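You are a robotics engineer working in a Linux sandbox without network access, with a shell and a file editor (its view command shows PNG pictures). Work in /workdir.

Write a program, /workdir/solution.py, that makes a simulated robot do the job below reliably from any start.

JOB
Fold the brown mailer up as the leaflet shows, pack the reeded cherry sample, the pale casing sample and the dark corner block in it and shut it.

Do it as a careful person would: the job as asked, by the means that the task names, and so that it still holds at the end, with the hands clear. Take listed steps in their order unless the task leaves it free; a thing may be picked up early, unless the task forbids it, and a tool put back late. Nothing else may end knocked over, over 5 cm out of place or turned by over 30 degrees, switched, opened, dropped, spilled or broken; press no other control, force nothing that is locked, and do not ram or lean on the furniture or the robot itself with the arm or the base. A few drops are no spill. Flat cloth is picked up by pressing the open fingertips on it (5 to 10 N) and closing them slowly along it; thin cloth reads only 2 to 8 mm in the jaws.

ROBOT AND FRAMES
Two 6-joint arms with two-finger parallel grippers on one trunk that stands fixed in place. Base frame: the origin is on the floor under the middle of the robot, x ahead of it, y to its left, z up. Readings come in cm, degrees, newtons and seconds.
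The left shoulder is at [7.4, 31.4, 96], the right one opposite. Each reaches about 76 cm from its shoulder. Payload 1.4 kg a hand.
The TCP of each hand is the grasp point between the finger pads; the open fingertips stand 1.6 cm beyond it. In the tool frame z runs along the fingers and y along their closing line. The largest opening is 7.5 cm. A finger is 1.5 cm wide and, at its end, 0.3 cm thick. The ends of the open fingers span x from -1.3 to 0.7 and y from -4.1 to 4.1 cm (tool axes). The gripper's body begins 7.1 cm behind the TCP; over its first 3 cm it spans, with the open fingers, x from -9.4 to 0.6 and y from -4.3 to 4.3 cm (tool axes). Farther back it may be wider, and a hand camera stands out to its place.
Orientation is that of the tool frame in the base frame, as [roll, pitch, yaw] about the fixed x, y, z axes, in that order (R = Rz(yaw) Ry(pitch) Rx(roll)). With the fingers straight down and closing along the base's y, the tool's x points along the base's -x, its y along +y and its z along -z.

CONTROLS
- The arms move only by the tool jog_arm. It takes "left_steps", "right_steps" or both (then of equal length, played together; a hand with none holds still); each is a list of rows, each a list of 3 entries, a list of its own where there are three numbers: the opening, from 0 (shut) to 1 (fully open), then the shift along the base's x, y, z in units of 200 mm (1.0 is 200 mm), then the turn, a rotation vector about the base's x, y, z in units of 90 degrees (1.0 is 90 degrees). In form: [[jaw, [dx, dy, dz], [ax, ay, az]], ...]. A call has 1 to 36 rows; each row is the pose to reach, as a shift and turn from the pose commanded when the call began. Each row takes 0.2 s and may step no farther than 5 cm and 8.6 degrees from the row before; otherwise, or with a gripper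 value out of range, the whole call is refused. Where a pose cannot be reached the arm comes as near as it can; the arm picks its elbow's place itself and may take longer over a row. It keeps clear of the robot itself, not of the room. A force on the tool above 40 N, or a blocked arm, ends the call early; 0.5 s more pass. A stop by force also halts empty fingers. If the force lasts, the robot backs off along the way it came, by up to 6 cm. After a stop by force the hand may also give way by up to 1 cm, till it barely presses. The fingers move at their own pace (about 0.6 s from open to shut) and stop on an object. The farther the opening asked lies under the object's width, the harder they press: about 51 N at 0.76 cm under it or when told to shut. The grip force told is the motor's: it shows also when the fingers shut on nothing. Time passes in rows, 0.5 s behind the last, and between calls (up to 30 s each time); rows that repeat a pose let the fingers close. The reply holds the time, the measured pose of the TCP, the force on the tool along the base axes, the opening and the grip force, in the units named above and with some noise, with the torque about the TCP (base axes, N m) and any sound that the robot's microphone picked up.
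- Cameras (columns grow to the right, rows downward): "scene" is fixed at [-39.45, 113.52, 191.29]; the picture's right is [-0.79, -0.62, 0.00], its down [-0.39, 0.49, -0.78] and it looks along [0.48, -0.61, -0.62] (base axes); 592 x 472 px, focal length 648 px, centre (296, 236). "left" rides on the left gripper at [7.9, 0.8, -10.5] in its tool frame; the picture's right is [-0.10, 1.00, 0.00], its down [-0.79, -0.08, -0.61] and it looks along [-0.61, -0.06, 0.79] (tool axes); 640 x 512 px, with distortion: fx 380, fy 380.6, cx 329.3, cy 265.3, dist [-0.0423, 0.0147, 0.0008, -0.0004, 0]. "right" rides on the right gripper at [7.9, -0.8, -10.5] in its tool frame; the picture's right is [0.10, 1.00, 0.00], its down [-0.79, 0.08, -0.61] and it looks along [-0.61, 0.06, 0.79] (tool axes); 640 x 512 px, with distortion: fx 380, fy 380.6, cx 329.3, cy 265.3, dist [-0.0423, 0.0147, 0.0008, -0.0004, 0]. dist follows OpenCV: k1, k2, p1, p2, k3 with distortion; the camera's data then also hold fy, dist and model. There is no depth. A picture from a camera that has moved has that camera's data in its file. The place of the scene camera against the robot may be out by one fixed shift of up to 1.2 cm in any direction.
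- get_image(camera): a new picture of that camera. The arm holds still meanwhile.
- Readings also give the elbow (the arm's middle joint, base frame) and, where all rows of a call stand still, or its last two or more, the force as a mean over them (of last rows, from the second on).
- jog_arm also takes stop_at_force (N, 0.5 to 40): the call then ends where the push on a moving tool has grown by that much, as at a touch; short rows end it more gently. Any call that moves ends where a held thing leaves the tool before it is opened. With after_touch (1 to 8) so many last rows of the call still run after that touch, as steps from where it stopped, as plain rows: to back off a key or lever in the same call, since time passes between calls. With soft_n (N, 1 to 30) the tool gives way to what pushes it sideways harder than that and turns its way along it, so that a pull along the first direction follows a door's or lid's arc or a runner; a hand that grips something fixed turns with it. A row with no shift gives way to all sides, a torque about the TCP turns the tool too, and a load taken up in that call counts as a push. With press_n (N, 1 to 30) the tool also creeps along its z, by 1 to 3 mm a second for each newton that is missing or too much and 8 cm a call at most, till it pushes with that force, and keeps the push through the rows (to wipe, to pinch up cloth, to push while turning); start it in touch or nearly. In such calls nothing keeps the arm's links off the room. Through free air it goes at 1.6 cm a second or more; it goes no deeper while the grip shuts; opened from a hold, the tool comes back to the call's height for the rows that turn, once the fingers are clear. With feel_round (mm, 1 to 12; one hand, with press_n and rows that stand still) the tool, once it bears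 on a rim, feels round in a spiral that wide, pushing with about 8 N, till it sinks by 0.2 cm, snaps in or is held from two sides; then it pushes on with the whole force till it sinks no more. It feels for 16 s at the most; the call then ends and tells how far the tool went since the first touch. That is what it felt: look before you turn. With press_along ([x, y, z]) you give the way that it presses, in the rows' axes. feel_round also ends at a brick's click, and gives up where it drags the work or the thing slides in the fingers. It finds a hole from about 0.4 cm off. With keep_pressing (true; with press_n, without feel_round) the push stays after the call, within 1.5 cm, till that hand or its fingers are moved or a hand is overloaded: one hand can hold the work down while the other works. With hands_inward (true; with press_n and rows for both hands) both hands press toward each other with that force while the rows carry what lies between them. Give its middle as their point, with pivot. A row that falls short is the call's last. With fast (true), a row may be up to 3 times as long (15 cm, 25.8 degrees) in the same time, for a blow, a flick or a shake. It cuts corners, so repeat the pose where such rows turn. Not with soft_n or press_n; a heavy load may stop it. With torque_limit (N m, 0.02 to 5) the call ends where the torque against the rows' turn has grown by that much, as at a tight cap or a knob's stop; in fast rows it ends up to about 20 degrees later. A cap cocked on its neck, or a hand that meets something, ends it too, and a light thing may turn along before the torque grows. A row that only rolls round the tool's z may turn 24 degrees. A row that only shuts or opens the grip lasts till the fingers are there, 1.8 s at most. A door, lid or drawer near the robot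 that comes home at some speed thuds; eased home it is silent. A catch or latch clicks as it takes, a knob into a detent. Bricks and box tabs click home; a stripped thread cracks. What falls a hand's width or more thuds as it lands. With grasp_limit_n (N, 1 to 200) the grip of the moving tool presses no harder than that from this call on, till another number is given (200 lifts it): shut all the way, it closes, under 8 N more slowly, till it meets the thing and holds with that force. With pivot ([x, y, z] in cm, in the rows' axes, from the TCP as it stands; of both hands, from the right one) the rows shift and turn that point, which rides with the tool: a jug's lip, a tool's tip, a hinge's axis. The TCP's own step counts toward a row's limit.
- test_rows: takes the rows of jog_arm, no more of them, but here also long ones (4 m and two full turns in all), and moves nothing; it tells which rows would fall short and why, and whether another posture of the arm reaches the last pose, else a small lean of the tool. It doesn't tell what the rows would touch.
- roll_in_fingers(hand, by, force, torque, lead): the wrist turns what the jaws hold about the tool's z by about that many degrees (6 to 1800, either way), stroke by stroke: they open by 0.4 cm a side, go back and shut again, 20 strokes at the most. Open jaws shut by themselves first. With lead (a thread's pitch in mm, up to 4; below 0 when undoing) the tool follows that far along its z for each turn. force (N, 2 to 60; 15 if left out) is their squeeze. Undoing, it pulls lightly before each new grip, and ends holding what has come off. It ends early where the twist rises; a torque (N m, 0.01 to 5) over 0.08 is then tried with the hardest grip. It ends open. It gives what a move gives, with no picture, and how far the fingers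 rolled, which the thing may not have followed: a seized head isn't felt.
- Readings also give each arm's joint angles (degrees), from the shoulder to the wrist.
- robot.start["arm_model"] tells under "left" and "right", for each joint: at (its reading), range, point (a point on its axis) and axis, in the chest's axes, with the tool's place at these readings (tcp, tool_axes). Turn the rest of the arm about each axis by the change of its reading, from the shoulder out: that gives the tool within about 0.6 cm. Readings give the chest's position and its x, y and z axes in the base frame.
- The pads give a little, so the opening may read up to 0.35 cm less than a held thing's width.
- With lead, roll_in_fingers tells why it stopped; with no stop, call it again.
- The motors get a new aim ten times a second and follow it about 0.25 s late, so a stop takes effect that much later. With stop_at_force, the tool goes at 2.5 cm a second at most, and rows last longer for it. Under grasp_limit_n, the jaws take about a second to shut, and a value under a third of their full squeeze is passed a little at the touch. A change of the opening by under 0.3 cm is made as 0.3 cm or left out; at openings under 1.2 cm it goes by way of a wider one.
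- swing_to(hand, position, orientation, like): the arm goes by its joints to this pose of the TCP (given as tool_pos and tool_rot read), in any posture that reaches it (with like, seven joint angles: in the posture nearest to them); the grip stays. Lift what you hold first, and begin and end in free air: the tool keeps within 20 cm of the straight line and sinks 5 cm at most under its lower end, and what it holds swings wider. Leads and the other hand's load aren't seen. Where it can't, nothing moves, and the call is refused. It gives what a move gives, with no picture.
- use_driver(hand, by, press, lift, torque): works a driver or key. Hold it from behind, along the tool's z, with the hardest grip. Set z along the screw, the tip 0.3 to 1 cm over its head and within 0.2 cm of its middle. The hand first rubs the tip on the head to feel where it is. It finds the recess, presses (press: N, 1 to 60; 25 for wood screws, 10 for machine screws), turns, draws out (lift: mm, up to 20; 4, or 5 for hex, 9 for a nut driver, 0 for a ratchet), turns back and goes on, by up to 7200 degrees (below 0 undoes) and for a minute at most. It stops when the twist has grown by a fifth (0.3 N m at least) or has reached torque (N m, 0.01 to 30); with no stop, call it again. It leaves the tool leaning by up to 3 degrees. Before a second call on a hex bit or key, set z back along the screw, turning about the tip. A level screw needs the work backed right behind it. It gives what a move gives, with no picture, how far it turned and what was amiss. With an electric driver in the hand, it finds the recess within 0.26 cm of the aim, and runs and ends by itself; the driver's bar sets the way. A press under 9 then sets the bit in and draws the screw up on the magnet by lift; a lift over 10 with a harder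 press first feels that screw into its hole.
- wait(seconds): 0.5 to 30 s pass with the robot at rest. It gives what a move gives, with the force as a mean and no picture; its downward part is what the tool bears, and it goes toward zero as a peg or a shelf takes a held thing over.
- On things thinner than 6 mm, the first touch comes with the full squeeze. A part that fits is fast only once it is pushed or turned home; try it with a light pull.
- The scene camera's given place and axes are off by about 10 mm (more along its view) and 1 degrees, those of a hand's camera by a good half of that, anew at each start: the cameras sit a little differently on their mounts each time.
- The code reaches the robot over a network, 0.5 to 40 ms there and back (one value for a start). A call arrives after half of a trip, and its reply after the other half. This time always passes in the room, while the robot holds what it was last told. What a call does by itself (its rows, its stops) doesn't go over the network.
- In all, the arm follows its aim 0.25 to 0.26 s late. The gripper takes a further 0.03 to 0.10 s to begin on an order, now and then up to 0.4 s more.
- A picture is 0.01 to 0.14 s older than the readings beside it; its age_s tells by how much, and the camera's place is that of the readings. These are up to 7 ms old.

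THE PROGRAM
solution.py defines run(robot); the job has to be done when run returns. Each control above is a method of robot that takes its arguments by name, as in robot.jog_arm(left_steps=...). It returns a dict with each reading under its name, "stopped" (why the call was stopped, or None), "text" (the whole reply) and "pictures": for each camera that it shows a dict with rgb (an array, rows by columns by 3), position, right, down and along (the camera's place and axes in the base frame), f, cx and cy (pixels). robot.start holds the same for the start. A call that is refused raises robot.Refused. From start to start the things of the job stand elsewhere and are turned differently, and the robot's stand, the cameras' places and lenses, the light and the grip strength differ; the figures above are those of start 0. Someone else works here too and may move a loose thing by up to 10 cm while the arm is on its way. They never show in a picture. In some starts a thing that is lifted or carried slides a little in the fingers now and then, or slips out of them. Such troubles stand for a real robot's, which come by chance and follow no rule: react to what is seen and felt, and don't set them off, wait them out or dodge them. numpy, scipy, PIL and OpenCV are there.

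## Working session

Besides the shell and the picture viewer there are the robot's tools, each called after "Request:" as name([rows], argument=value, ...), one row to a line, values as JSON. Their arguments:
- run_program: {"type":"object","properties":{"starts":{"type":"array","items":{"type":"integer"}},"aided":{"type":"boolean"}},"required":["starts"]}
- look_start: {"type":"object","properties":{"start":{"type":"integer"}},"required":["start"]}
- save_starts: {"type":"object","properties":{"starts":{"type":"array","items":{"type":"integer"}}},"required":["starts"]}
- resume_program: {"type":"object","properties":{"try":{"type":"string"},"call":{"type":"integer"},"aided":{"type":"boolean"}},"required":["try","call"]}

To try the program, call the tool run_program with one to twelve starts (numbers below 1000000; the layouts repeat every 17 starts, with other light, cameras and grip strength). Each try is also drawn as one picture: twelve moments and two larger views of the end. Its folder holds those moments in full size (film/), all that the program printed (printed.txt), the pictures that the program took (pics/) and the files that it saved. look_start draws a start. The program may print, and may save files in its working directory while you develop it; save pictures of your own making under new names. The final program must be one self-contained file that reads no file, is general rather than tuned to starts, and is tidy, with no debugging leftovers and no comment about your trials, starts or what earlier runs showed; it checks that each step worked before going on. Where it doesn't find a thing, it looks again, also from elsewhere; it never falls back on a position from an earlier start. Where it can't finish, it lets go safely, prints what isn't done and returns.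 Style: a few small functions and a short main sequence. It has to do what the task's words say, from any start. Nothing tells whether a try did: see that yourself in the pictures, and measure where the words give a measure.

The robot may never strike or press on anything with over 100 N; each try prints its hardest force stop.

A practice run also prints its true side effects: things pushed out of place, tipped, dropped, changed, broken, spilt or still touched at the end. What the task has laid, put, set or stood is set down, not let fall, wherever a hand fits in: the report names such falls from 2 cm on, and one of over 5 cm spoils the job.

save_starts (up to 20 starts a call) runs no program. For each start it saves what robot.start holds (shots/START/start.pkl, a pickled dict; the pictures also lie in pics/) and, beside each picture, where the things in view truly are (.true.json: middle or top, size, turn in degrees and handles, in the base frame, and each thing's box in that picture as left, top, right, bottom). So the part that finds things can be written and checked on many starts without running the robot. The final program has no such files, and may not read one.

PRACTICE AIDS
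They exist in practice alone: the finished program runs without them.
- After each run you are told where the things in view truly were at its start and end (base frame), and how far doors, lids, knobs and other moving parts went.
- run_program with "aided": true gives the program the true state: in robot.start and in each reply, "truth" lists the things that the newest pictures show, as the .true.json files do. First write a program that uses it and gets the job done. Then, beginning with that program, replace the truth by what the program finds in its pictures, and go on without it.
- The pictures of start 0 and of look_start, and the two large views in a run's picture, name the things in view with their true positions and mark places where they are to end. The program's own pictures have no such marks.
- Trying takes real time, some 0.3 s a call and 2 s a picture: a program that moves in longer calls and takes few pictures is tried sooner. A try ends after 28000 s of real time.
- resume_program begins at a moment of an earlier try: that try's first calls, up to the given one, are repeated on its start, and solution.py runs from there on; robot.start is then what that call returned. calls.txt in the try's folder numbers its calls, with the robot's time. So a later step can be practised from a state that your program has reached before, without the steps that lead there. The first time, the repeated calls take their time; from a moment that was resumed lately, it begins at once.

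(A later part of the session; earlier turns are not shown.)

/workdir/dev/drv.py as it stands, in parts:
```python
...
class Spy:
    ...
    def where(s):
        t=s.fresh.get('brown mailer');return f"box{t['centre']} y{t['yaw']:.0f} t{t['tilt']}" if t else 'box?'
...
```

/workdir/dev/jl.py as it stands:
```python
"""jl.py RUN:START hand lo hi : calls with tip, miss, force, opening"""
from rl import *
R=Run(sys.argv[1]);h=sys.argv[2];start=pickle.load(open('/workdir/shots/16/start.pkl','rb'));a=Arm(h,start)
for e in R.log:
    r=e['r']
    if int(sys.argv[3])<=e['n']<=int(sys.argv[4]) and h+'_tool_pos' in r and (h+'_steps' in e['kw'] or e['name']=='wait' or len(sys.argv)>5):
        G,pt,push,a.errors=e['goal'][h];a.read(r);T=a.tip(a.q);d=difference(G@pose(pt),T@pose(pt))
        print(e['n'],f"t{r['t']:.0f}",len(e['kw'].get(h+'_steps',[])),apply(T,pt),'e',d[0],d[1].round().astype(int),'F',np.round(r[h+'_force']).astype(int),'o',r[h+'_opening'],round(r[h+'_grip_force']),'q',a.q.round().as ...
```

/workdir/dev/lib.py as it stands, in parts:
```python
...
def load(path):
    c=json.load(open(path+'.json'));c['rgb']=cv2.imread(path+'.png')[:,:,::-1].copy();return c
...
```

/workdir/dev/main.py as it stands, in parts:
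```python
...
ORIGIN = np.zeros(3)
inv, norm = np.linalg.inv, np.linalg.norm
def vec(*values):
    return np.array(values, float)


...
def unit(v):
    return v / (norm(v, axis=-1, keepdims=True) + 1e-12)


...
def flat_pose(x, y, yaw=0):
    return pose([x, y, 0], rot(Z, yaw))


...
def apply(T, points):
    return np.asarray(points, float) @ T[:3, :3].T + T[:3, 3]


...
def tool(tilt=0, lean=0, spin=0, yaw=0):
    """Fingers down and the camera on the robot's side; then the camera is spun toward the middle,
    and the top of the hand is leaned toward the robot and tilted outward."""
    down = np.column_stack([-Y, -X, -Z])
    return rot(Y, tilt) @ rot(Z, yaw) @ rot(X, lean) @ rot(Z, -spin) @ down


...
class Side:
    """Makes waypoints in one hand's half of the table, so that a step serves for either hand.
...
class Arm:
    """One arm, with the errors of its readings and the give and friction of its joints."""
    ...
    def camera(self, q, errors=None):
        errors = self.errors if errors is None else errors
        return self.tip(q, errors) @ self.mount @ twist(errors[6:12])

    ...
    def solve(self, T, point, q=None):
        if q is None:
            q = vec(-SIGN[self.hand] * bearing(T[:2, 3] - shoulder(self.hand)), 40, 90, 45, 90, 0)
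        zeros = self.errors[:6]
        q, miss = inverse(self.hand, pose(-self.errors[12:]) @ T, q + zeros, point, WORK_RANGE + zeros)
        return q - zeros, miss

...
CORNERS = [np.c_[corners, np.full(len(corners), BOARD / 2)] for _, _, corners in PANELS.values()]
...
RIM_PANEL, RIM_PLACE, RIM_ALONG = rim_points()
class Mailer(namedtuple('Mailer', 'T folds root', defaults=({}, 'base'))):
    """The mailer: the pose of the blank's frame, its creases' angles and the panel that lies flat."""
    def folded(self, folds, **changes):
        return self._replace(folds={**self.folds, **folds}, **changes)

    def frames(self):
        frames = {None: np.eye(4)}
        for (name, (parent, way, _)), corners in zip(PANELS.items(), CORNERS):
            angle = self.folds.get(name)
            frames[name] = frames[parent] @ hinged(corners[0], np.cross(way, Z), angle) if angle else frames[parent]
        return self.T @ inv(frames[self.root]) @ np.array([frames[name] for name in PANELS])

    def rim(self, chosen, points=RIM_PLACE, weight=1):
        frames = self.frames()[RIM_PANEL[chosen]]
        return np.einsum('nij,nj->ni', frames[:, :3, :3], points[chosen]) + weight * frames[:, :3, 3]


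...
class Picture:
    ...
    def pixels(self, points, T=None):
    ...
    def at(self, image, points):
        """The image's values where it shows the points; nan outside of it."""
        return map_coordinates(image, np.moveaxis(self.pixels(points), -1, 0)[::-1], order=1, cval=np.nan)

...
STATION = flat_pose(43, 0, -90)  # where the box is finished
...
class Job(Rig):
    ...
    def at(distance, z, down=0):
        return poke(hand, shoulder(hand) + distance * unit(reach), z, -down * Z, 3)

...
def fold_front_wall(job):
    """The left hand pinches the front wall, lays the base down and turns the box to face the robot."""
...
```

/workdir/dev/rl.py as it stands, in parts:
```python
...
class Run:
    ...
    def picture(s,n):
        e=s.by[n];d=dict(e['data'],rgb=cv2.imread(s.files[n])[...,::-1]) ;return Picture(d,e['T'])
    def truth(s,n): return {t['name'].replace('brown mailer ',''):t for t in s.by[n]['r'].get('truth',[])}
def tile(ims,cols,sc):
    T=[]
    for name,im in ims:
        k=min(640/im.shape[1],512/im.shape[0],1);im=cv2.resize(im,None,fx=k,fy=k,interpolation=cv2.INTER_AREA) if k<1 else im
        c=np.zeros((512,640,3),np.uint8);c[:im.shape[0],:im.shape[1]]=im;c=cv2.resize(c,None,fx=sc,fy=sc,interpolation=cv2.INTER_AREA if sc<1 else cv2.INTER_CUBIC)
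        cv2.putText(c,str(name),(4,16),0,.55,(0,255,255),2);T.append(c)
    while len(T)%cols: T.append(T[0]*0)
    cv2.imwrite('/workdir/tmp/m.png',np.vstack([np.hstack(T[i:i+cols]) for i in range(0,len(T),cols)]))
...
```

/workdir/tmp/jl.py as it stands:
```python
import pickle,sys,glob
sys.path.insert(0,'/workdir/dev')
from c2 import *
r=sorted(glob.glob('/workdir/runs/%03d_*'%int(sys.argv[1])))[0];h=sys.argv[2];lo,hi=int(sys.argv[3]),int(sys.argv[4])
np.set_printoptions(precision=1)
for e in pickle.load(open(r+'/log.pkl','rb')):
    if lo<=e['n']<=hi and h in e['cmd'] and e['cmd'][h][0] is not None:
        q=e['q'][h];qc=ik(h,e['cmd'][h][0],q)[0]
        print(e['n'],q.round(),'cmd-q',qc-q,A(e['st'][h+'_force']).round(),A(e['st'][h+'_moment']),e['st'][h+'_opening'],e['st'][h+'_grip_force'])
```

View /workdir/runs/087_start16/film.png

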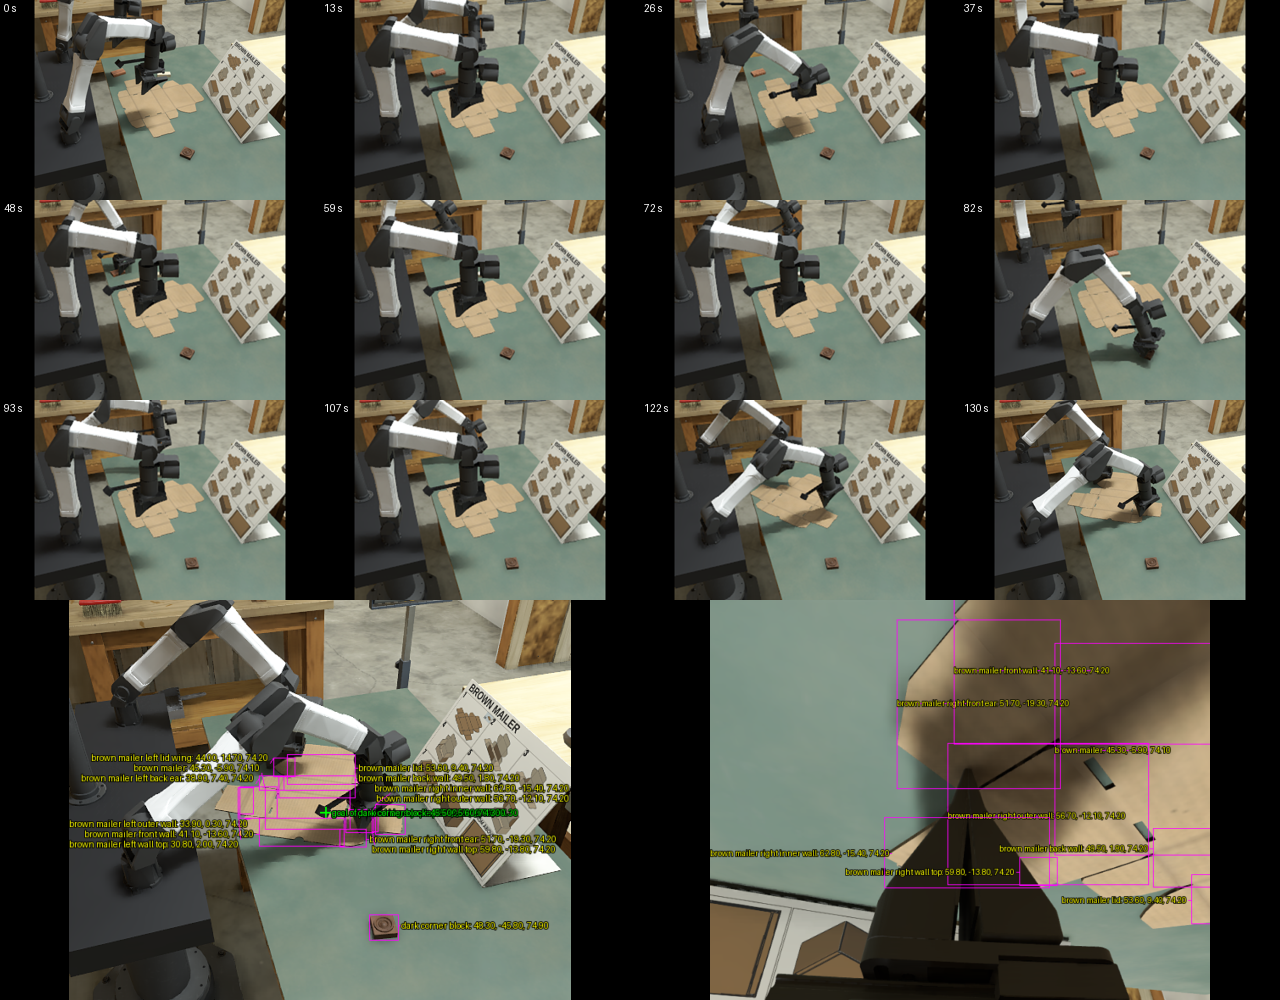

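```bash
cd /workdir; python - <<'E'
import sys;sys.path.insert(0,'/workdir/dev')
from rl import *
R=Run('87:16');e=R.by[98];print(e['r']['text'][:900])
a=Arm('left',pickle.load(open('shots/16/start.pkl','rb')));a.errors=e['goal']['left'][3]
print(np.array([[*(np.array(r[1])*20),*(np.array(r[2])*90)] for r in e['kw']['left_steps']]))
m=Mailer(flat_pose(43.0,-5.8,-29));im=np.zeros((700,700,3),np.uint8)
f=lambda p:(np.c_[350-p[:,1]*10,750-p[:,0]*10]).astype(np.int32)
for F,c in zip(m.frames(),CORNERS): cv2.polylines(im,[f(apply(F,c))],True,(150,200,255))
for p in f(np.array([[37.2,13.9],[48.4,14.9],[28,7.8],[52.1,-18.4]])): cv2.circle(im,tuple(p),5,(0,0,255),-1)
fr=cv2.imread(glob.glob(R.d+'/film/11_*')[0]);print(fr.shape)
tile([('plan',im),('f',fr)],2,1)
E
```

```text
t: 129.7
left_tool_pos: [39.52, 12.43, 75.7]
left_tool_rot: [-179.3, 3.4, 151.7]
left_force: [-1.9, 1.6, -0.4]
left_moment: [0.01, -0.03, 0.01]
left_opening: 0.0
left_grip_force: 0.1
left_joint angles: [27.4, 44.4, 0.0, 95.6, 36.6, 89.2, -0.9]
left_elbow: [24.23, 20.59, 114.9]
right_tool_pos: [54.01, -17.9, 76.48]
right_tool_rot: [-179.4, 16.0, -168.8]
right_force: [3.4, 1.1, 0.2]
right_moment: [-0.06, -0.03, -0.03]
right_opening: 0.0
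right_grip_force: 44.4
right_joint angles: [14.4, 56.2, 0.0, 70.7, 37.2, 91.5, 3.1]
right_elbow: [29.21, -24.1, 110.71]
left joints allow a turn about the tool's z of: [120.0, -120.0]
right joints allow a turn about the tool's z of: [110.0, -120.0]
chest position: [-0.01, -0.01, 95.99]
chest axes: [[1.0, 0.0, 0.0], [0.0, 1.0, 0.0], [0.0, 0.0, 1.0]]
stops so far: 1, the hardest at 40 N
stopped in row 11 (left hand): the force on the tool passed its limit at 
[[ -1.3  -0.3   1.3   1.1   2.2  -0.9]
 [ -3.9   0.    0.8   2.5   7.1  -1.4]
 [ -4.9  -0.2   0.8   2.9   8.4  -2.1]
 [ -6.   -0.4   0.9   3.2   9.6  -2.8]
 [ -7.   -0.7   0.9   2.9   8.8  -3.7]
 [ -8.2  -1.    0.9   2.7   8.7  -4.7]
 [ -9.4  -1.3   1.    2.6   8.5  -5.8]
 [-10.6  -1.7   1.    2.5   8.4  -7. ]
 [-11.8  -2.1   1.    2.4   8.2  -8.4]
 [-12.9  -2.6   1.1   2.3   7.9  -9.9]
 [-14.1  -3.2   1.1   2.1   7.7 -11.6]
 [-15.2  -3.8   1.2   1.9   7.5 -12.6]
 [-16.3  -4.6   1.2   1.8   7.2 -14.6]
 [-17.4  -5.3   1.2   1.7   6.9 -16.5]
 [-18.5  -6.1   1.3   1.6   6.6 -18.7]
 [-19.6  -6.9   1.3   1.4   6.3 -20.9]
 [-20.6  -7.9   1.3   1.3   6.  -23.3]
 [-21.6  -8.8   1.3   1.2   5.6 -25.6]]
(400, 640, 3)
```

View /workdir/tmp/m.png

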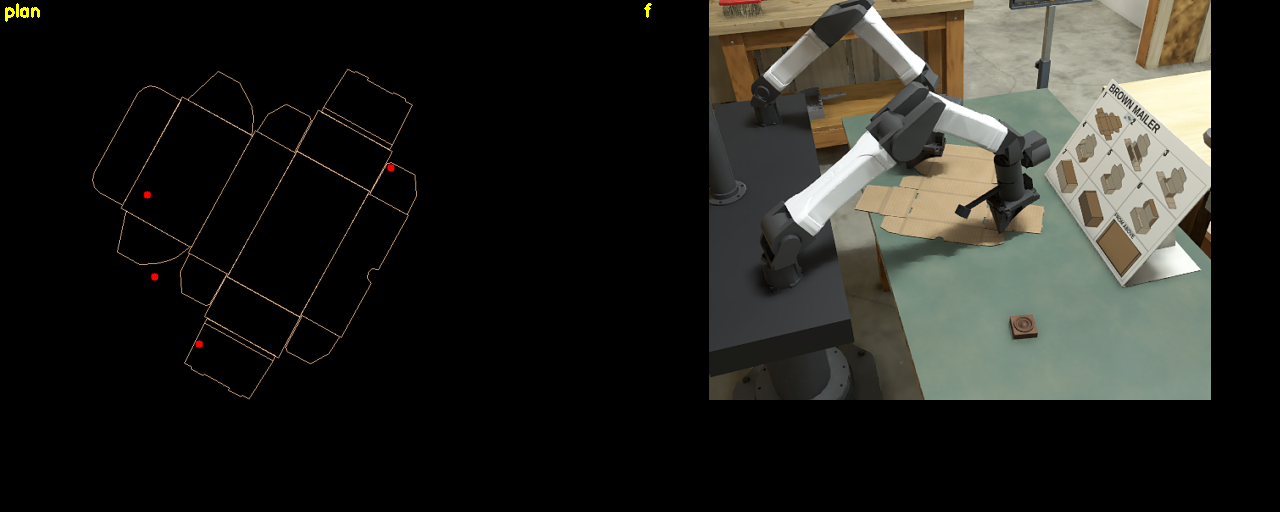

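```bash
cd /workdir; python dev/rl.py 3 .75 87:14 191o 208o 224o 234o 255o 273o 285o 308o 334o
```

```text
9
```

View /workdir/tmp/m.png

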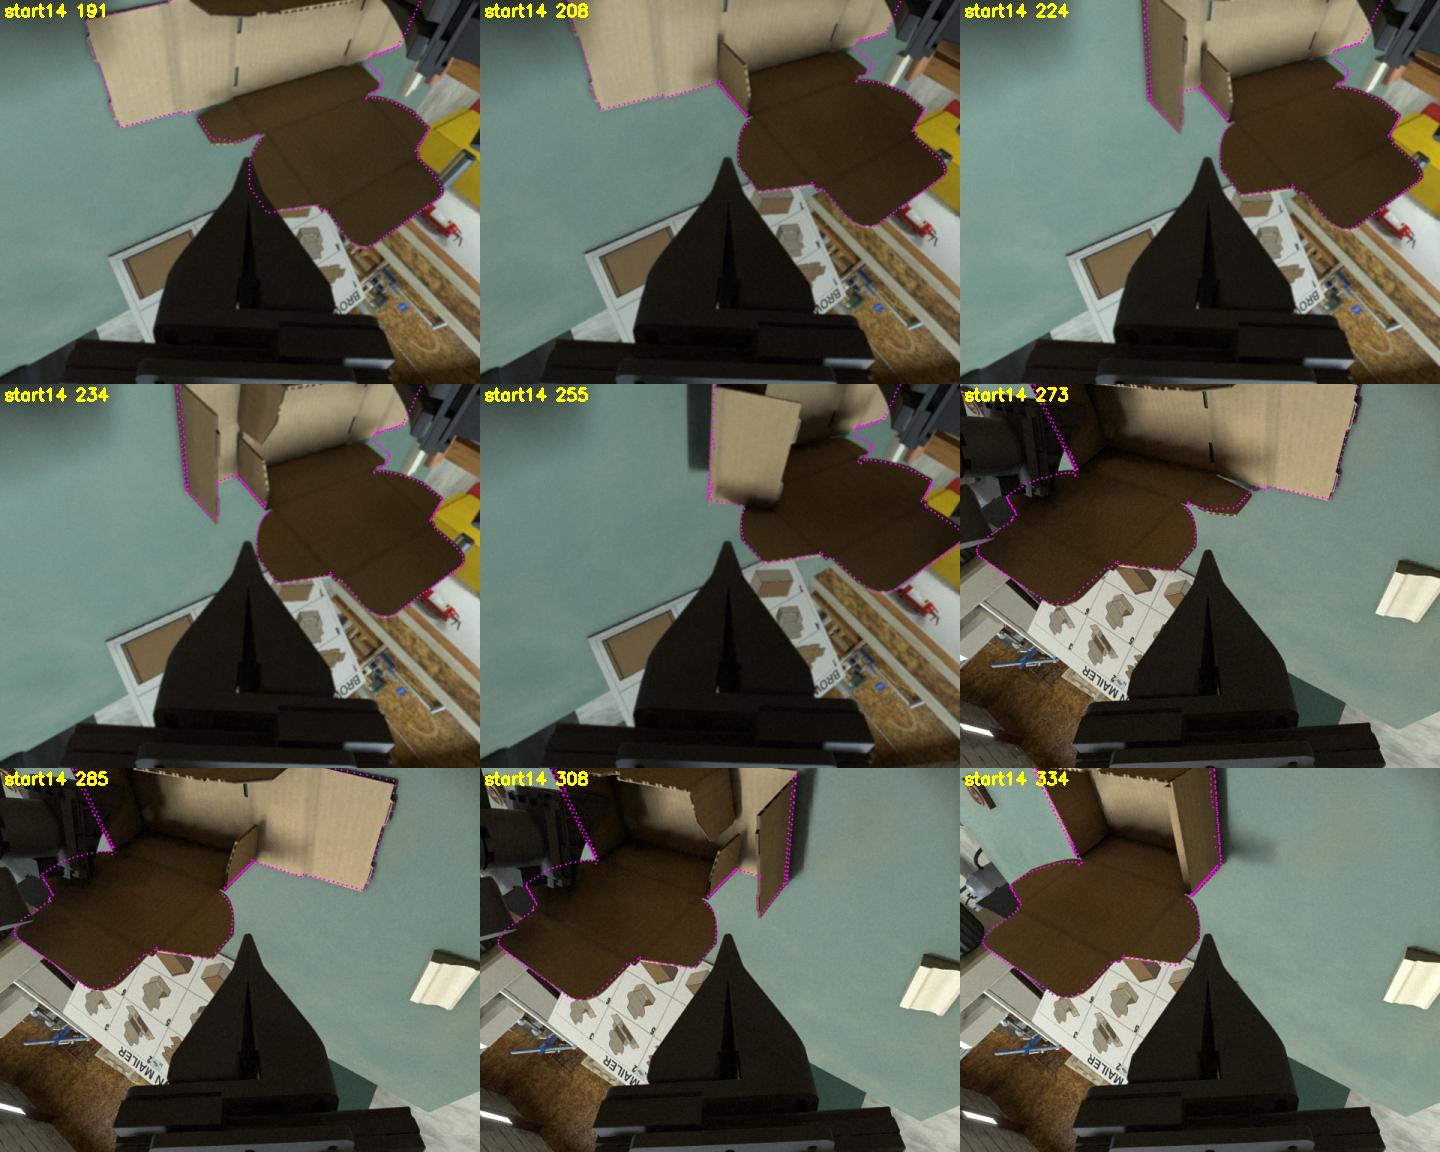

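```bash
cd /workdir; cat > tmp/t8.py <<'E'
import sys,time;sys.path.insert(0,'/workdir/dev')
from rl import *
R=Run('87:14');job,n,truth=pickle.load(open(R.d+'/fold_front_wall.pkl','rb'))
p=R.picture(208);bg=cv2.imread(R.files[208]);a=job.arms['right']
ims=[];m=Mailer(STATION,{'back':85,'front':90,'right back ear':80,'right front ear':80})
for pos,o in ([21,-3,18],(35,15)),([21,-8,18],(35,10)),([21,-7,20],(35,5)),([19,-6,20],(28,3)),([22,-5,21],(35,0,-15)),([17,-7,20],(20,3)):
    w=Side('right',STATION)(pos,tool(*o));q,miss=a.solve(w.T,ORIGIN);p.T=a.camera(q);im=(bg.max(2,keepdims=True)>45)*np.uint8([90,90,90]);im=im.astype(np.uint8).copy()
    for F,c in zip(m.frames(),CORNERS): cv2.polylines(im,[p.pixels(apply(F,c)).astype(np.int32)],True,(150,200,255))
    ims.append((f'{pos}{o} {miss:.1f}',im));print(q.round(),p.eye)
tile(ims,3,.7)
E
python tmp/t8.py
```

```text
[ -3.  13. 108.  44.  56.   3.] [ 29.8 -27.2  25.5]
[ -3.   7. 114.  50.  56.  -0.] [ 25.7 -27.7  26.2]
[ -3.  13. 102.  61.  56.  -3.] [ 27.7 -28.1  28.8]
[ 4. 16. 96. 63. 63.  3.] [ 29.1 -25.2  29.9]
[ -2.  22.  88.  73.  56. -21.] [ 31.1 -31.1  29.3]
[11. 14. 96. 63. 72. 10.] [ 28.1 -21.7  30.6]
```

View /workdir/tmp/m.png

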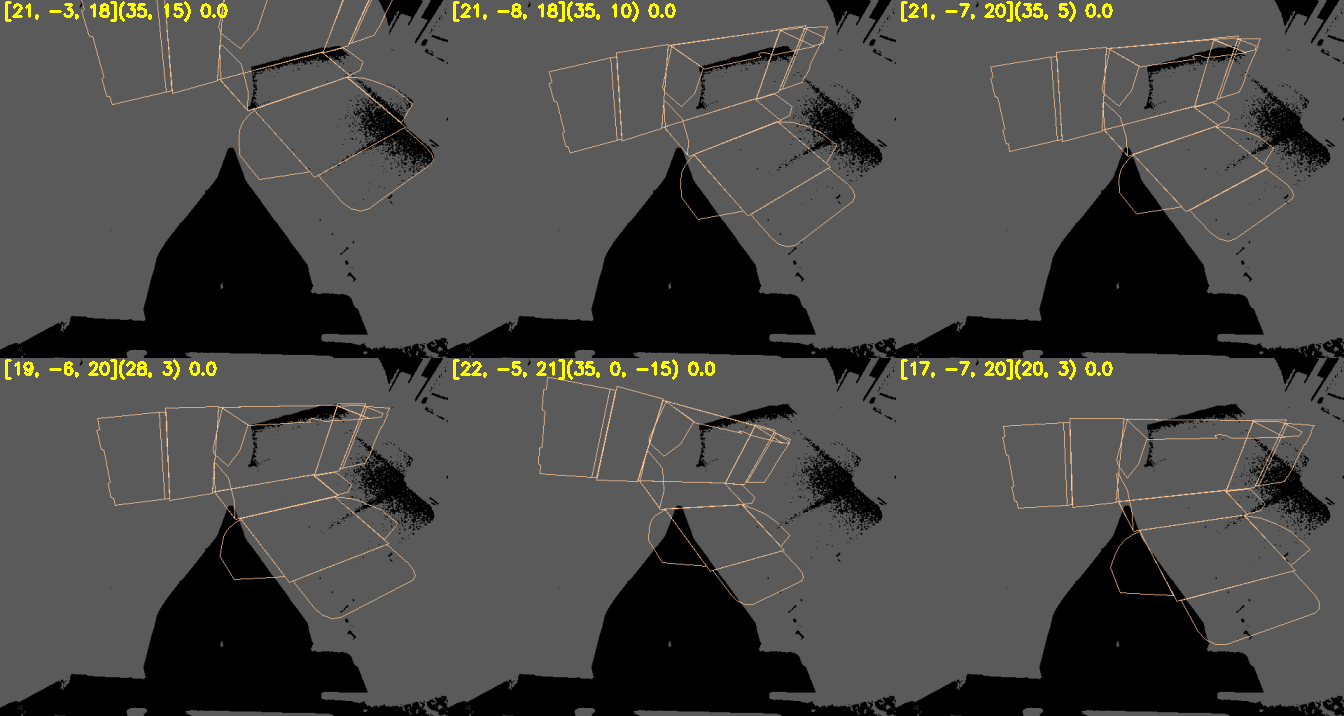

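```bash
cd /workdir; cat > tmp/t9.py <<'E'
import sys,time;sys.path.insert(0,'/workdir/dev')
from rl import *
R=Run('87:14')
def scan(p,mailer,crease,angles):
    moved=np.flatnonzero(norm(mailer.rim(slice(None))-mailer.folded({crease:mailer.folds.get(crease,0)+50}).rim(slice(None)),axis=1)>.8)
    out=[]
    for a in angles:
        m=mailer.folded({crease:a});pts=m.rim(moved);ac=unit(np.cross(m.rim(moved,RIM_ALONG,0),pts-p.eye))
        lines=pts[:,None]+vec(-.3,0,.3)[:,None]*ac[:,None]
        c=np.ptp(np.log(p.at(p.light,lines)+.05),axis=1)+.5*np.ptp(p.at(p.warmth,lines),axis=1)
        out.append(np.nan_to_num(np.minimum(c,.5)).mean())
    return gaussian_filter1d(np.array(out),1)
for n in 208,273,334:
    p=R.picture(n);m=[x for x in R.fits if x[0]==n][-1][4][0];F=m.frames()
    for nm,q in('lid',apply(F[3],[0,17,.3])),('back',apply(F[2],[0,9,.3])),('tuck',apply(F[4],[0,26,.3])),('base',apply(F[0],[0,0,.3])): print(n,nm,*[round(float(p.at(i,q[None])[0]),2) for i in(p.light,p.hue,p.warmth)],end='; ')
    print('finger',*[np.percentile(i[250:400,315:345],[10,50,90]).round(2).tolist() for i in(p.light,p.hue,p.warmth)])
A=np.arange(-10,121,2.)
for n,cs in (191,['right back ear','right front ear','right top','right outer']),(208,['right back ear','right top']),(224,['right back ear','right top']),(234,['right back ear','right front ear','right top']),(240,['right back ear','right front ear']),(255,['right outer','right top']),(285,['left back ear']),(298,['left top']),(308,['left back ear','left front ear','left top']),(320,['left outer']),(334,['left inner','left top']),(406,['right wing']),(417,['right wing']),(425,['left wing']),(435,['left wing']),(438,['left wing','tuck']),(459,['tuck','right wing']),(498,['lid']),(500,['lid']):
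    p=R.picture(n);m=[x for x in R.fits if x[0]==n][-1][4][0];T=R.truth(n)
    for c in cs:
        t=time.time();s=scan(p,m,c,A);b=A[s.argmax()];o=np.where(abs(A-b)>14,s,0)
        k={'top':'wall top','outer':'outer wall','inner':'inner wall','wing':'lid wing','tuck':'tuck flap'};key=' '.join(k.get(w,w) for w in c.split())
        print(n,c,b,f'{s.max():.2f}  2nd {A[o.argmax()]} {o.max():.2f}  true',T.get(key,{}).get('now'),f'{time.time()-t:.2f}')
E
python tmp/t9.py
```

```text
208 lid 0.36 1.92 1.16; 208 back 0.38 1.83 1.13; 208 tuck 0.35 1.8 1.07; 208 base 1.28 1.02 0.86; finger [0.04, 0.15, 0.19] [0.38, 1.0, 1.21] [0.07, 0.39, 0.5]
273 lid 0.36 1.8 1.09; 273 back 0.32 1.68 0.98; 273 tuck 0.33 1.68 0.99; 273 base 0.89 1.04 0.82; finger [0.03, 0.18, 0.21] [0.67, 0.96, 1.31] [0.1, 0.4, 0.5]
334 lid 0.39 1.88 1.18; 334 back 0.34 1.77 1.05; 334 tuck 0.41 1.67 1.06; 334 base 1.05 0.99 0.81; finger [0.03, 0.18, 0.21] [0.71, 0.93, 1.33] [0.15, 0.37, 0.47]
191 right back ear -10.0 0.50  2nd 6.0 0.29  true None 0.03
191 right front ear -2.0 0.23  2nd 88.0 0.11  true 0.1 0.03
191 right top 2.0 0.49  2nd 120.0 0.17  true None 0.03
191 right outer 0.0 0.20  2nd 62.0 0.16  true None 0.04
208 right back ear 86.0 0.41  2nd 50.0 0.25  true None 0.03
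208 right top 4.0 0.34  2nd 106.0 0.13  true None 0.04
224 right back ear 84.0 0.43  2nd 48.0 0.27  true None 0.04
224 right top 90.0 0.33  2nd 64.0 0.23  true None 0.04
234 right back ear 84.0 0.44  2nd 50.0 0.28  true None 0.04
234 right front ear 82.0 0.42  2nd 26.0 0.17  true 85.0 0.04
234 right top 90.0 0.38  2nd 66.0 0.26  true None 0.04
240 right back ear 86.0 0.44  2nd 46.0 0.25  true None 0.04
240 right front ear 84.0 0.35  2nd 68.0 0.17  true 85.0 0.04
255 right outer 48.0 0.30  2nd 28.0 0.19  true None 0.05
255 right top 80.0 0.44  2nd 96.0 0.36  true None 0.04
285 left back ear 78.0 0.46  2nd 46.0 0.36  true None 0.05
298 left top 86.0 0.42  2nd 66.0 0.28  true None 0.06
308 left back ear 78.0 0.47  2nd 48.0 0.41  true None 0.06
308 left front ear 84.0 0.45  2nd 64.0 0.26  true None 0.06
308 left top 88.0 0.46  2nd 68.0 0.30  true None 0.06
320 left outer 46.0 0.32  2nd 12.0 0.24  true None 0.07
334 left inner 108.0 0.32  2nd 46.0 0.30  true 96.6 0.07
334 left top 106.0 0.31  2nd 56.0 0.31  true 82.7 0.07
406 right wing 4.0 0.48  2nd 20.0 0.25  true 0.9 0.07
417 right wing 88.0 0.50  2nd 42.0 0.47  true 90.9 0.09
425 left wing 0.0 0.50  2nd 16.0 0.26  true 0.1 0.12
435 left wing 80.0 0.49  2nd 44.0 0.45  true 85.0 0.08
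438 left wing 80.0 0.48  2nd 44.0 0.43  true 85.0 0.08
438 tuck -4.0 0.43  2nd 62.0 0.34  true 1.1 0.08
459 tuck 0.0 0.44  2nd 60.0 0.44  true 58.7 0.08
459 right wing 88.0 0.50  2nd 48.0 0.48  true 90.8 0.08
498 lid 40.0 0.22  2nd -2.0 0.20  true 91.5 0.10
500 lid 42.0 0.18  2nd 22.0 0.14  true None 0.10
```

```bash
cd /workdir; python dev/rl.py 3 .75 87:14 355 376 398 417o 435o 459o 498o 500o 183o
```

```text
9
```

View /workdir/tmp/m.png

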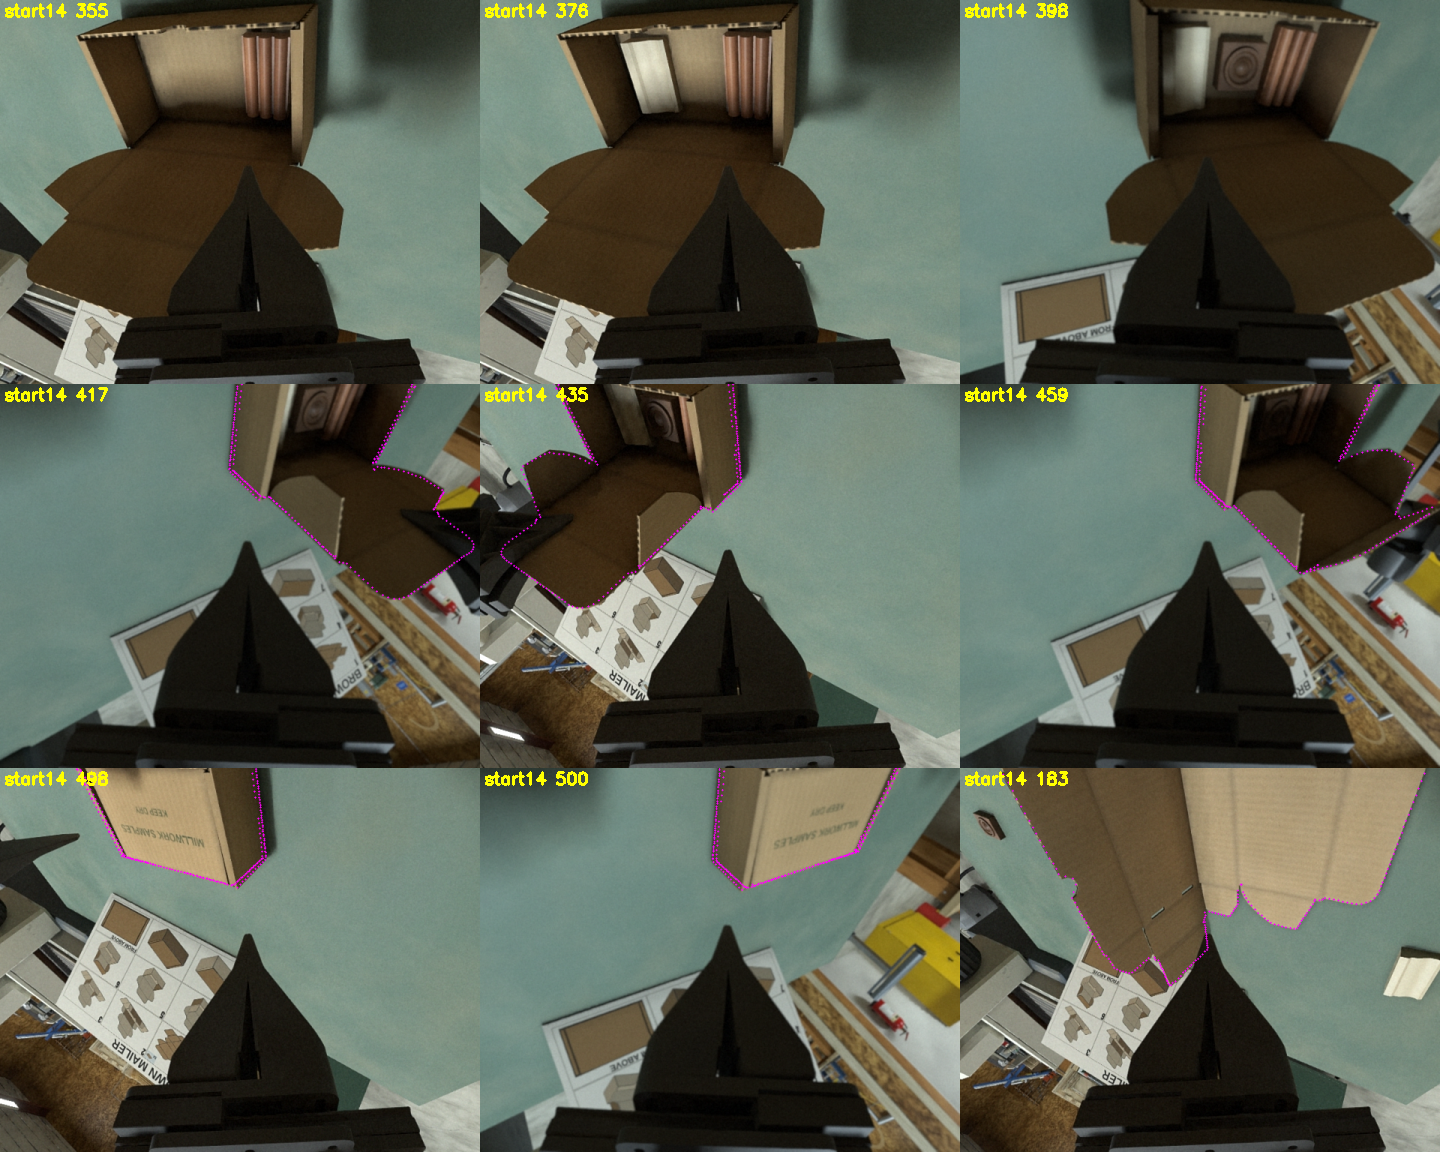

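```bash
cd /workdir; cat > tmp/t10.py <<'E'
import sys,time;sys.path.insert(0,'/workdir/dev')
from rl import *
R=Run('87:14')
np.set_printoptions(precision=2)
for n in 355,376,398:
    p=R.picture(n);m=[x for x in R.fits if x[0]<=n][-1][4][0];rgb=cv2.imread(R.files[n])[...,::-1].astype(np.float32)
    xs=np.arange(-8,8.1,1);P=apply(m.T,np.stack(np.broadcast_arrays(xs[:,None],np.arange(-1,2.1,.5),1.2),-1))
    print(n,p.eye);print(' hue',np.median(p.at(p.hue,P),1));print(' lig',np.median(p.at(p.light,P),1))
    r,g,b=[np.median(p.at(rgb[...,k],P),1) for k in range(3)];print(' g/b',np.log(g/b));print(' r/g',np.log(r/g))
    print(' table',np.median(rgb[150:200,560:600],(0,1)))
E
python tmp/t10.py
```

```text
355 [33.96 13.54 27.48]
 hue [1.08 1.87 1.3  1.6  1.87 1.27 1.05 1.05 1.09 1.05 1.07 1.06 1.04 1.04 0.98 0.95 1.07]
 lig [1.15 0.45 0.76 1.03 0.79 0.85 0.84 0.89 0.87 0.86 0.93 0.91 0.92 1.02 1.02 1.05 0.44]
 g/b [0.31 0.45 0.14 0.28 0.33 0.22 0.27 0.28 0.29 0.28 0.29 0.29 0.3  0.29 0.28 0.25 0.29]
 r/g [0.14 0.39 0.21 0.31 0.39 0.18 0.13 0.13 0.15 0.15 0.14 0.14 0.14 0.13 0.11 0.11 0.17]
 table [108. 127. 113.]
376 [34.   13.01 27.54]
 hue [1.06 1.89 1.4  1.59 1.85 1.3  1.08 1.07 1.06 1.07 1.01 0.76 0.66 0.66 0.64 0.67 0.63]
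 lig [1.15 0.44 0.82 1.   0.79 0.83 0.81 0.89 0.87 0.87 0.72 1.06 1.4  1.41 1.52 1.4  1.27]
 g/b [0.32 0.39 0.14 0.24 0.36 0.21 0.26 0.28 0.32 0.3  0.27 0.15 0.13 0.13 0.13 0.14 0.1 ]
 r/g [0.14 0.39 0.23 0.3  0.38 0.22 0.17 0.14 0.14 0.13 0.1  0.06 0.02 0.02 0.01 0.03 0.02]
 table [108. 127. 113.]
398 [ 34.46 -14.52  27.34]
 hue [1.72 2.06 1.63 1.79 1.95 1.97 1.46 1.51 1.46 1.37 1.54 0.98 0.68 0.76 0.77 0.89 1.35]
 lig [0.66 0.52 0.9  0.93 0.59 0.28 0.46 0.44 0.49 0.55 0.3  0.6  1.35 1.05 0.77 0.54 0.36]
 g/b [0.24 0.34 0.2  0.27 0.37 0.46 0.23 0.27 0.27 0.21 0.38 0.21 0.1  0.14 0.14 0.16 0.38]
 r/g [ 0.31  0.45  0.26  0.32  0.41  0.43  0.21  0.23  0.24  0.18  0.24  0.07 -0.03  0.    0.01  0.05  0.18]
 table [ 97. 122. 112.]
```

```bash
cd /workdir; grep -n "swing_to" -r dev/*.py | cut -c1-260; grep -rh "held thing left" runs/*/printed.txt runs/*/calls.txt 2>/dev/null | cut -c1-300 | sort | uniq -c | sort -rn | head -5; for h in right left; do python dev/jl.py 87:14 $h 139 181 | cut -c1-125; done
```

```text
      1 TROUBLE call 113: stopped in row 4 (right hand): the held thing left the tool; the commanded pose is now the measured one
139 t209 18 [ 41.8 -22.4   1. ] e [-0.1  0.   0. ] [0 0 0] F [2 0 1] o 6.71 0 q [  4  35 111  39  91  85]  
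140 t210 5 [ 41.9 -22.5  -0. ] e [-0.  -0.   0.4] [0 0 0] F [-1 -1  5] o 6.69 0 q [  4  37 111  38  91  85]  
141 t212 9 [ 42.1 -21.3   0.1] e [0.1 0.2 0.4] [ 1  0 -1] F [ -2 -10   5] o 6.69 0 q [  6  37 111  38  90  87]  
142 t215 8 [ 42.1 -21.3   0.7] e [0.1 0.1 0. ] [1 0 0] F [ 1 -7 -2] o 6.69 0 q [  6  36 111  39  90  87]  
143 t219 19 [ 41.4 -19.9   3.6] e [-0.6  1.2  0.4] [2 0 2] F [ 2 -1 -1] o 6.71 0 q [ -3  28 145 -14  63 102]  
145 t220 4 [ 41.9 -22.4   6.1] e [-0.   0.   0.1] [0 0 0] F [ 0 -1 -2] o 6.71 0 q [ -2  20 128  23  80  81]  
146 t223 8 [ 41.8 -22.4   1. ] e [-0.1  0.1 -0. ] [0 0 0] F [ 0 -1  2] o 6.71 0 q [  4  35 111  39  91  85]  
147 t224 5 [ 41.7 -22.5   0. ] e [-0.2 -0.   0.4] [0 0 0] F [ 2 -2  5] o 6.69 0 q [  4  36 112  38  91  85]  
148 t227 9 [ 41.8 -21.3   0.1] e [-0.1  0.2  0.3] [1 1 0] F [ -3 -10   4] o 6.67 0 q [  6  37 111  39  90  87]  
149 t229 8 [ 41.9 -21.3   0.7] e [-0.1  0.1 -0. ] [1 0 0] F [ 0 -8 -3] o 6.69 0 q [  6  36 111  39  90  87]  
150 t233 19 [ 41.6 -22.    2.7] e [-0.3 -0.9 -0.5] [-2  0  0] F [ 0 -7 -3] o 6.69 0 q [ -4  28 146 -14  68 101]  
152 t235 6 [ 34.6 -20.9   3.7] e [-0.2 -1.  -0.6] [-2  1 -1] F [ 3 -4 -2] o 6.69 0 q [  2  20 157 -29  82 110]  
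153 t240 20 [ 37.8 -19.2   2.1] e [-0.7 -0.4 -0.5] [-1  2  0] F [-4  0  2] o 5.26 0 q [ -4  45 107  34  38  -8]  
154 t241 6 [ 35.5 -18.7   9.9] e [ 0.6 -0.5 -0.1] [-1 -1 -1] F [ 4 -2 -3] o 5.26 1 q [  0  12 145 -16  46  27]  
155 t245 15 [ 36.5 -12.7   5.8] e [-0.2 -0.3  0. ] [0 0 0] F [-2 -3  3] o 0.25 49 q [  5  29 147 -39  46  35]  
157 t257 30 [ 37.9 -19.4   4.4] e [-0.1  0.5  0.2] [1 1 1] F [-2 -2  8] o 0.23 50 q [ 45  40  99  55 138  37]  
158 t264 0 [ 37.9 -19.4   4.4] e [-0.1  0.5  0.2] [1 1 1] F [-1 -2  8] o 0.23 50 q [ 45  40  99  55 138  36]  
159 t271 33 [38.3 -3.2  2.8] e [0.3 0.1 0.2] [0 0 0] F [-1  1  4] o 0.23 50 q [ 13  43 146 -66  45  50]  
160 t272 2 [38.2 -3.2  2.8] e [0.2 0.  0.2] [0 0 0] F [0 0 2] o 0.23 50 q [ 13  44 146 -66  45  50]  
161 t273 2 [38.2 -3.2  2.8] e [0.2 0.  0.2] [0 0 0] F [1 1 3] o 0.23 51 q [ 13  44 146 -67  44  50]  
163 t279 6 [35.8 -7.   4.8] e [-0.2  0.3  0.3] [0 0 1] F [ 1 -1 -1] o 0.23 50 q [ 13  43 147 -66  44  50]  
164 t280 2 [35.8 -7.   4.7] e [-0.2  0.3  0.2] [0 0 1] F [-2 -1  2] o 0.23 50 q [ 13  44 146 -66  44  50]  
165 t281 2 [35.9 -7.   4.7] e [-0.1  0.3  0.2] [0 0 1] F [ 0 -1  0] o 0.23 50 q [ 13  44 146 -65  44  50]  
166 t283 6 [35.7 -6.9  4.9] e [-0.3  0.4  0.4] [1 0 1] F [ 1 -5  0] o 0.23 50 q [ 13  44 146 -66  44  50]  
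167 t284 2 [35.8 -7.   4.8] e [-0.2  0.3  0.3] [1 0 1] F [-3 -4  3] o 0.23 50 q [ 13  44 146 -66  43  50]  
168 t285 2 [35.8 -7.1  4.8] e [-0.2  0.3  0.3] [1 0 1] F [ 0 -3 -2] o 0.23 50 q [ 13  44 146 -66  43  50]  
169 t286 4 [35.9 -7.4  4.7] e [-0.1 -0.   0.2] [0 0 1] F [ 1 -6 -3] o 0.23 50 q [ 12  44 146 -66  44  50]  
170 t287 3 [35.8 -7.4  4.5] e [-0.2 -0.1 -0. ] [0 0 0] F [ 1 -9  1] o 0.25 50 q [ 12  44 146 -66  44  50]  
171 t288 1 [35.9 -7.4  4.5] e [-0.1 -0.1  0. ] [0 0 0] F [ -3 -11  -4] o 0.25 50 q [ 12  44 146 -66  44  50]  
174 t303 0 [36.  -7.4  4.6] e [-0.  -0.1  0.1] [0 0 0] F [-3 -9 -5] o 0.25 50 q [ 12  44 146 -66  44  50]  
175 t309 28 [35.9 -7.3  4.7] e [-0.1  0.   0.2] [0 0 0] F [ 1 -1  0] o 0.23 50 q [ 13  43 147 -66  44  50]  
176 t312 12 [36.5  2.3 11. ] e [0.5 1.  0.6] [ 3 -1  0] F [-2 -3  2] o 0.23 50 q [ 48  28  97  34 105  44]  
177 t313 2 [36.4  2.2 11. ] e [0.4 0.9 0.6] [ 2 -1  0] F [1 0 4] o 0.23 49 q [ 49  28  97  34 105  44]  
178 t314 2 [36.5  2.1 11. ] e [0.5 0.8 0.5] [ 2 -1  0] F [0 0 5] o 0.23 50 q [ 48  28  97  34 105  44]  
179 t315 2 [36.3  2.1 10.9] e [0.3 0.8 0.5] [ 2 -1  0] F [1 2 6] o 0.23 50 q [ 49  28  97  34 105  44]  
180 t316 2 [36.4  1.9 10.9] e [0.4 0.6 0.5] [ 2 -1 -1] F [1 2 6] o 0.23 50 q [ 48  28  97  34 106  44]  
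181 t322 24 [ 26.1 -38.1  22.8] e [-1.9 -0.1 -0.2] [0 5 1] F [-2  2 -1] o 0.0 39 q [-16   2 102  81  93 -21]  
156 t251 26 [27.9 38.  23. ] e [-0.1 -0.  -0. ] [0 0 0] F [-1 -2 -3] o 0.0 39 q [-17   1 102  76  89 -13]  
158 t264 0 [27.9 38.  23. ] e [-0.1  0.   0. ] [0 0 0] F [ 1  0 -1] o 0.0 38 q [-17   1 102  76  89 -13]  
162 t277 19 [36.5  5.9  3.5] e [-0.   0.1 -0.2] [0 0 1] F [-2  2  3] o 0.0 39 q [ 16  40 142 -53  45  52]  
163 t279 6 [36.7  2.6  6.5] e [ 0.2 -0.9  1.4] [-3 -2 -2] F [-1  3 -1] o 0.0 39 q [ 22  33 140 -46  50  53]  
164 t280 2 [36.5  3.   5.7] e [ 0.  -0.5  0.6] [-1 -1 -1] F [2 1 0] o 0.0 39 q [ 22  33 140 -44  51  53]  
165 t281 2 [36.4  3.2  5.3] e [-0.1 -0.3  0.1] [0 0 0] F [0 1 2] o 0.0 38 q [ 22  33 140 -43  52  53]  
166 t283 6 [36.4  0.8  5.3] e [-0.1 -0.   0. ] [0 1 0] F [-1  7  0] o 0.0 38 q [ 28  30 136 -33  61  53]  
169 t286 4 [36.5 -0.3  4.8] e [-0.   0.1  0. ] [0 1 0] F [-2 13  9] o 0.0 39 q [ 31  30 133 -29  65  53]  
170 t287 3 [36.5 -1.1  4. ] e [-0.   0.2 -0.2] [0 1 0] F [-1 12 15] o 0.0 38 q [ 33  32 131 -28  67  54]  
171 t288 1 [36.5 -1.3  3.7] e [-0.   0.2 -0.2] [1 0 0] F [-2 13 14] o 0.0 39 q [ 33  32 131 -28  68  54]  
172 t289 2 [36.5 -1.3  3.7] e [-0.   0.2 -0.3] [1 0 0] F [-2 10 16] o 0.0 38 q [ 33  32 131 -29  68  54]  
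173 t290 2 [36.5 -1.3  3.7] e [-0.   0.2 -0.2] [1 0 0] F [ 0  9 15] o 0.0 38 q [ 33  32 131 -29  67  54]  
174 t303 0 [36.5 -1.3  3.7] e [-0.   0.2 -0.2] [0 0 0] F [ 0 10 14] o 0.0 38 q [ 33  33 131 -29  67  54]  
175 t309 28 [27.9 38.  23. ] e [-0.1  0.  -0. ] [0 0 0] F [ 0  0 -3] o 0.0 39 q [-17   1 102  76  89 -14]  
```

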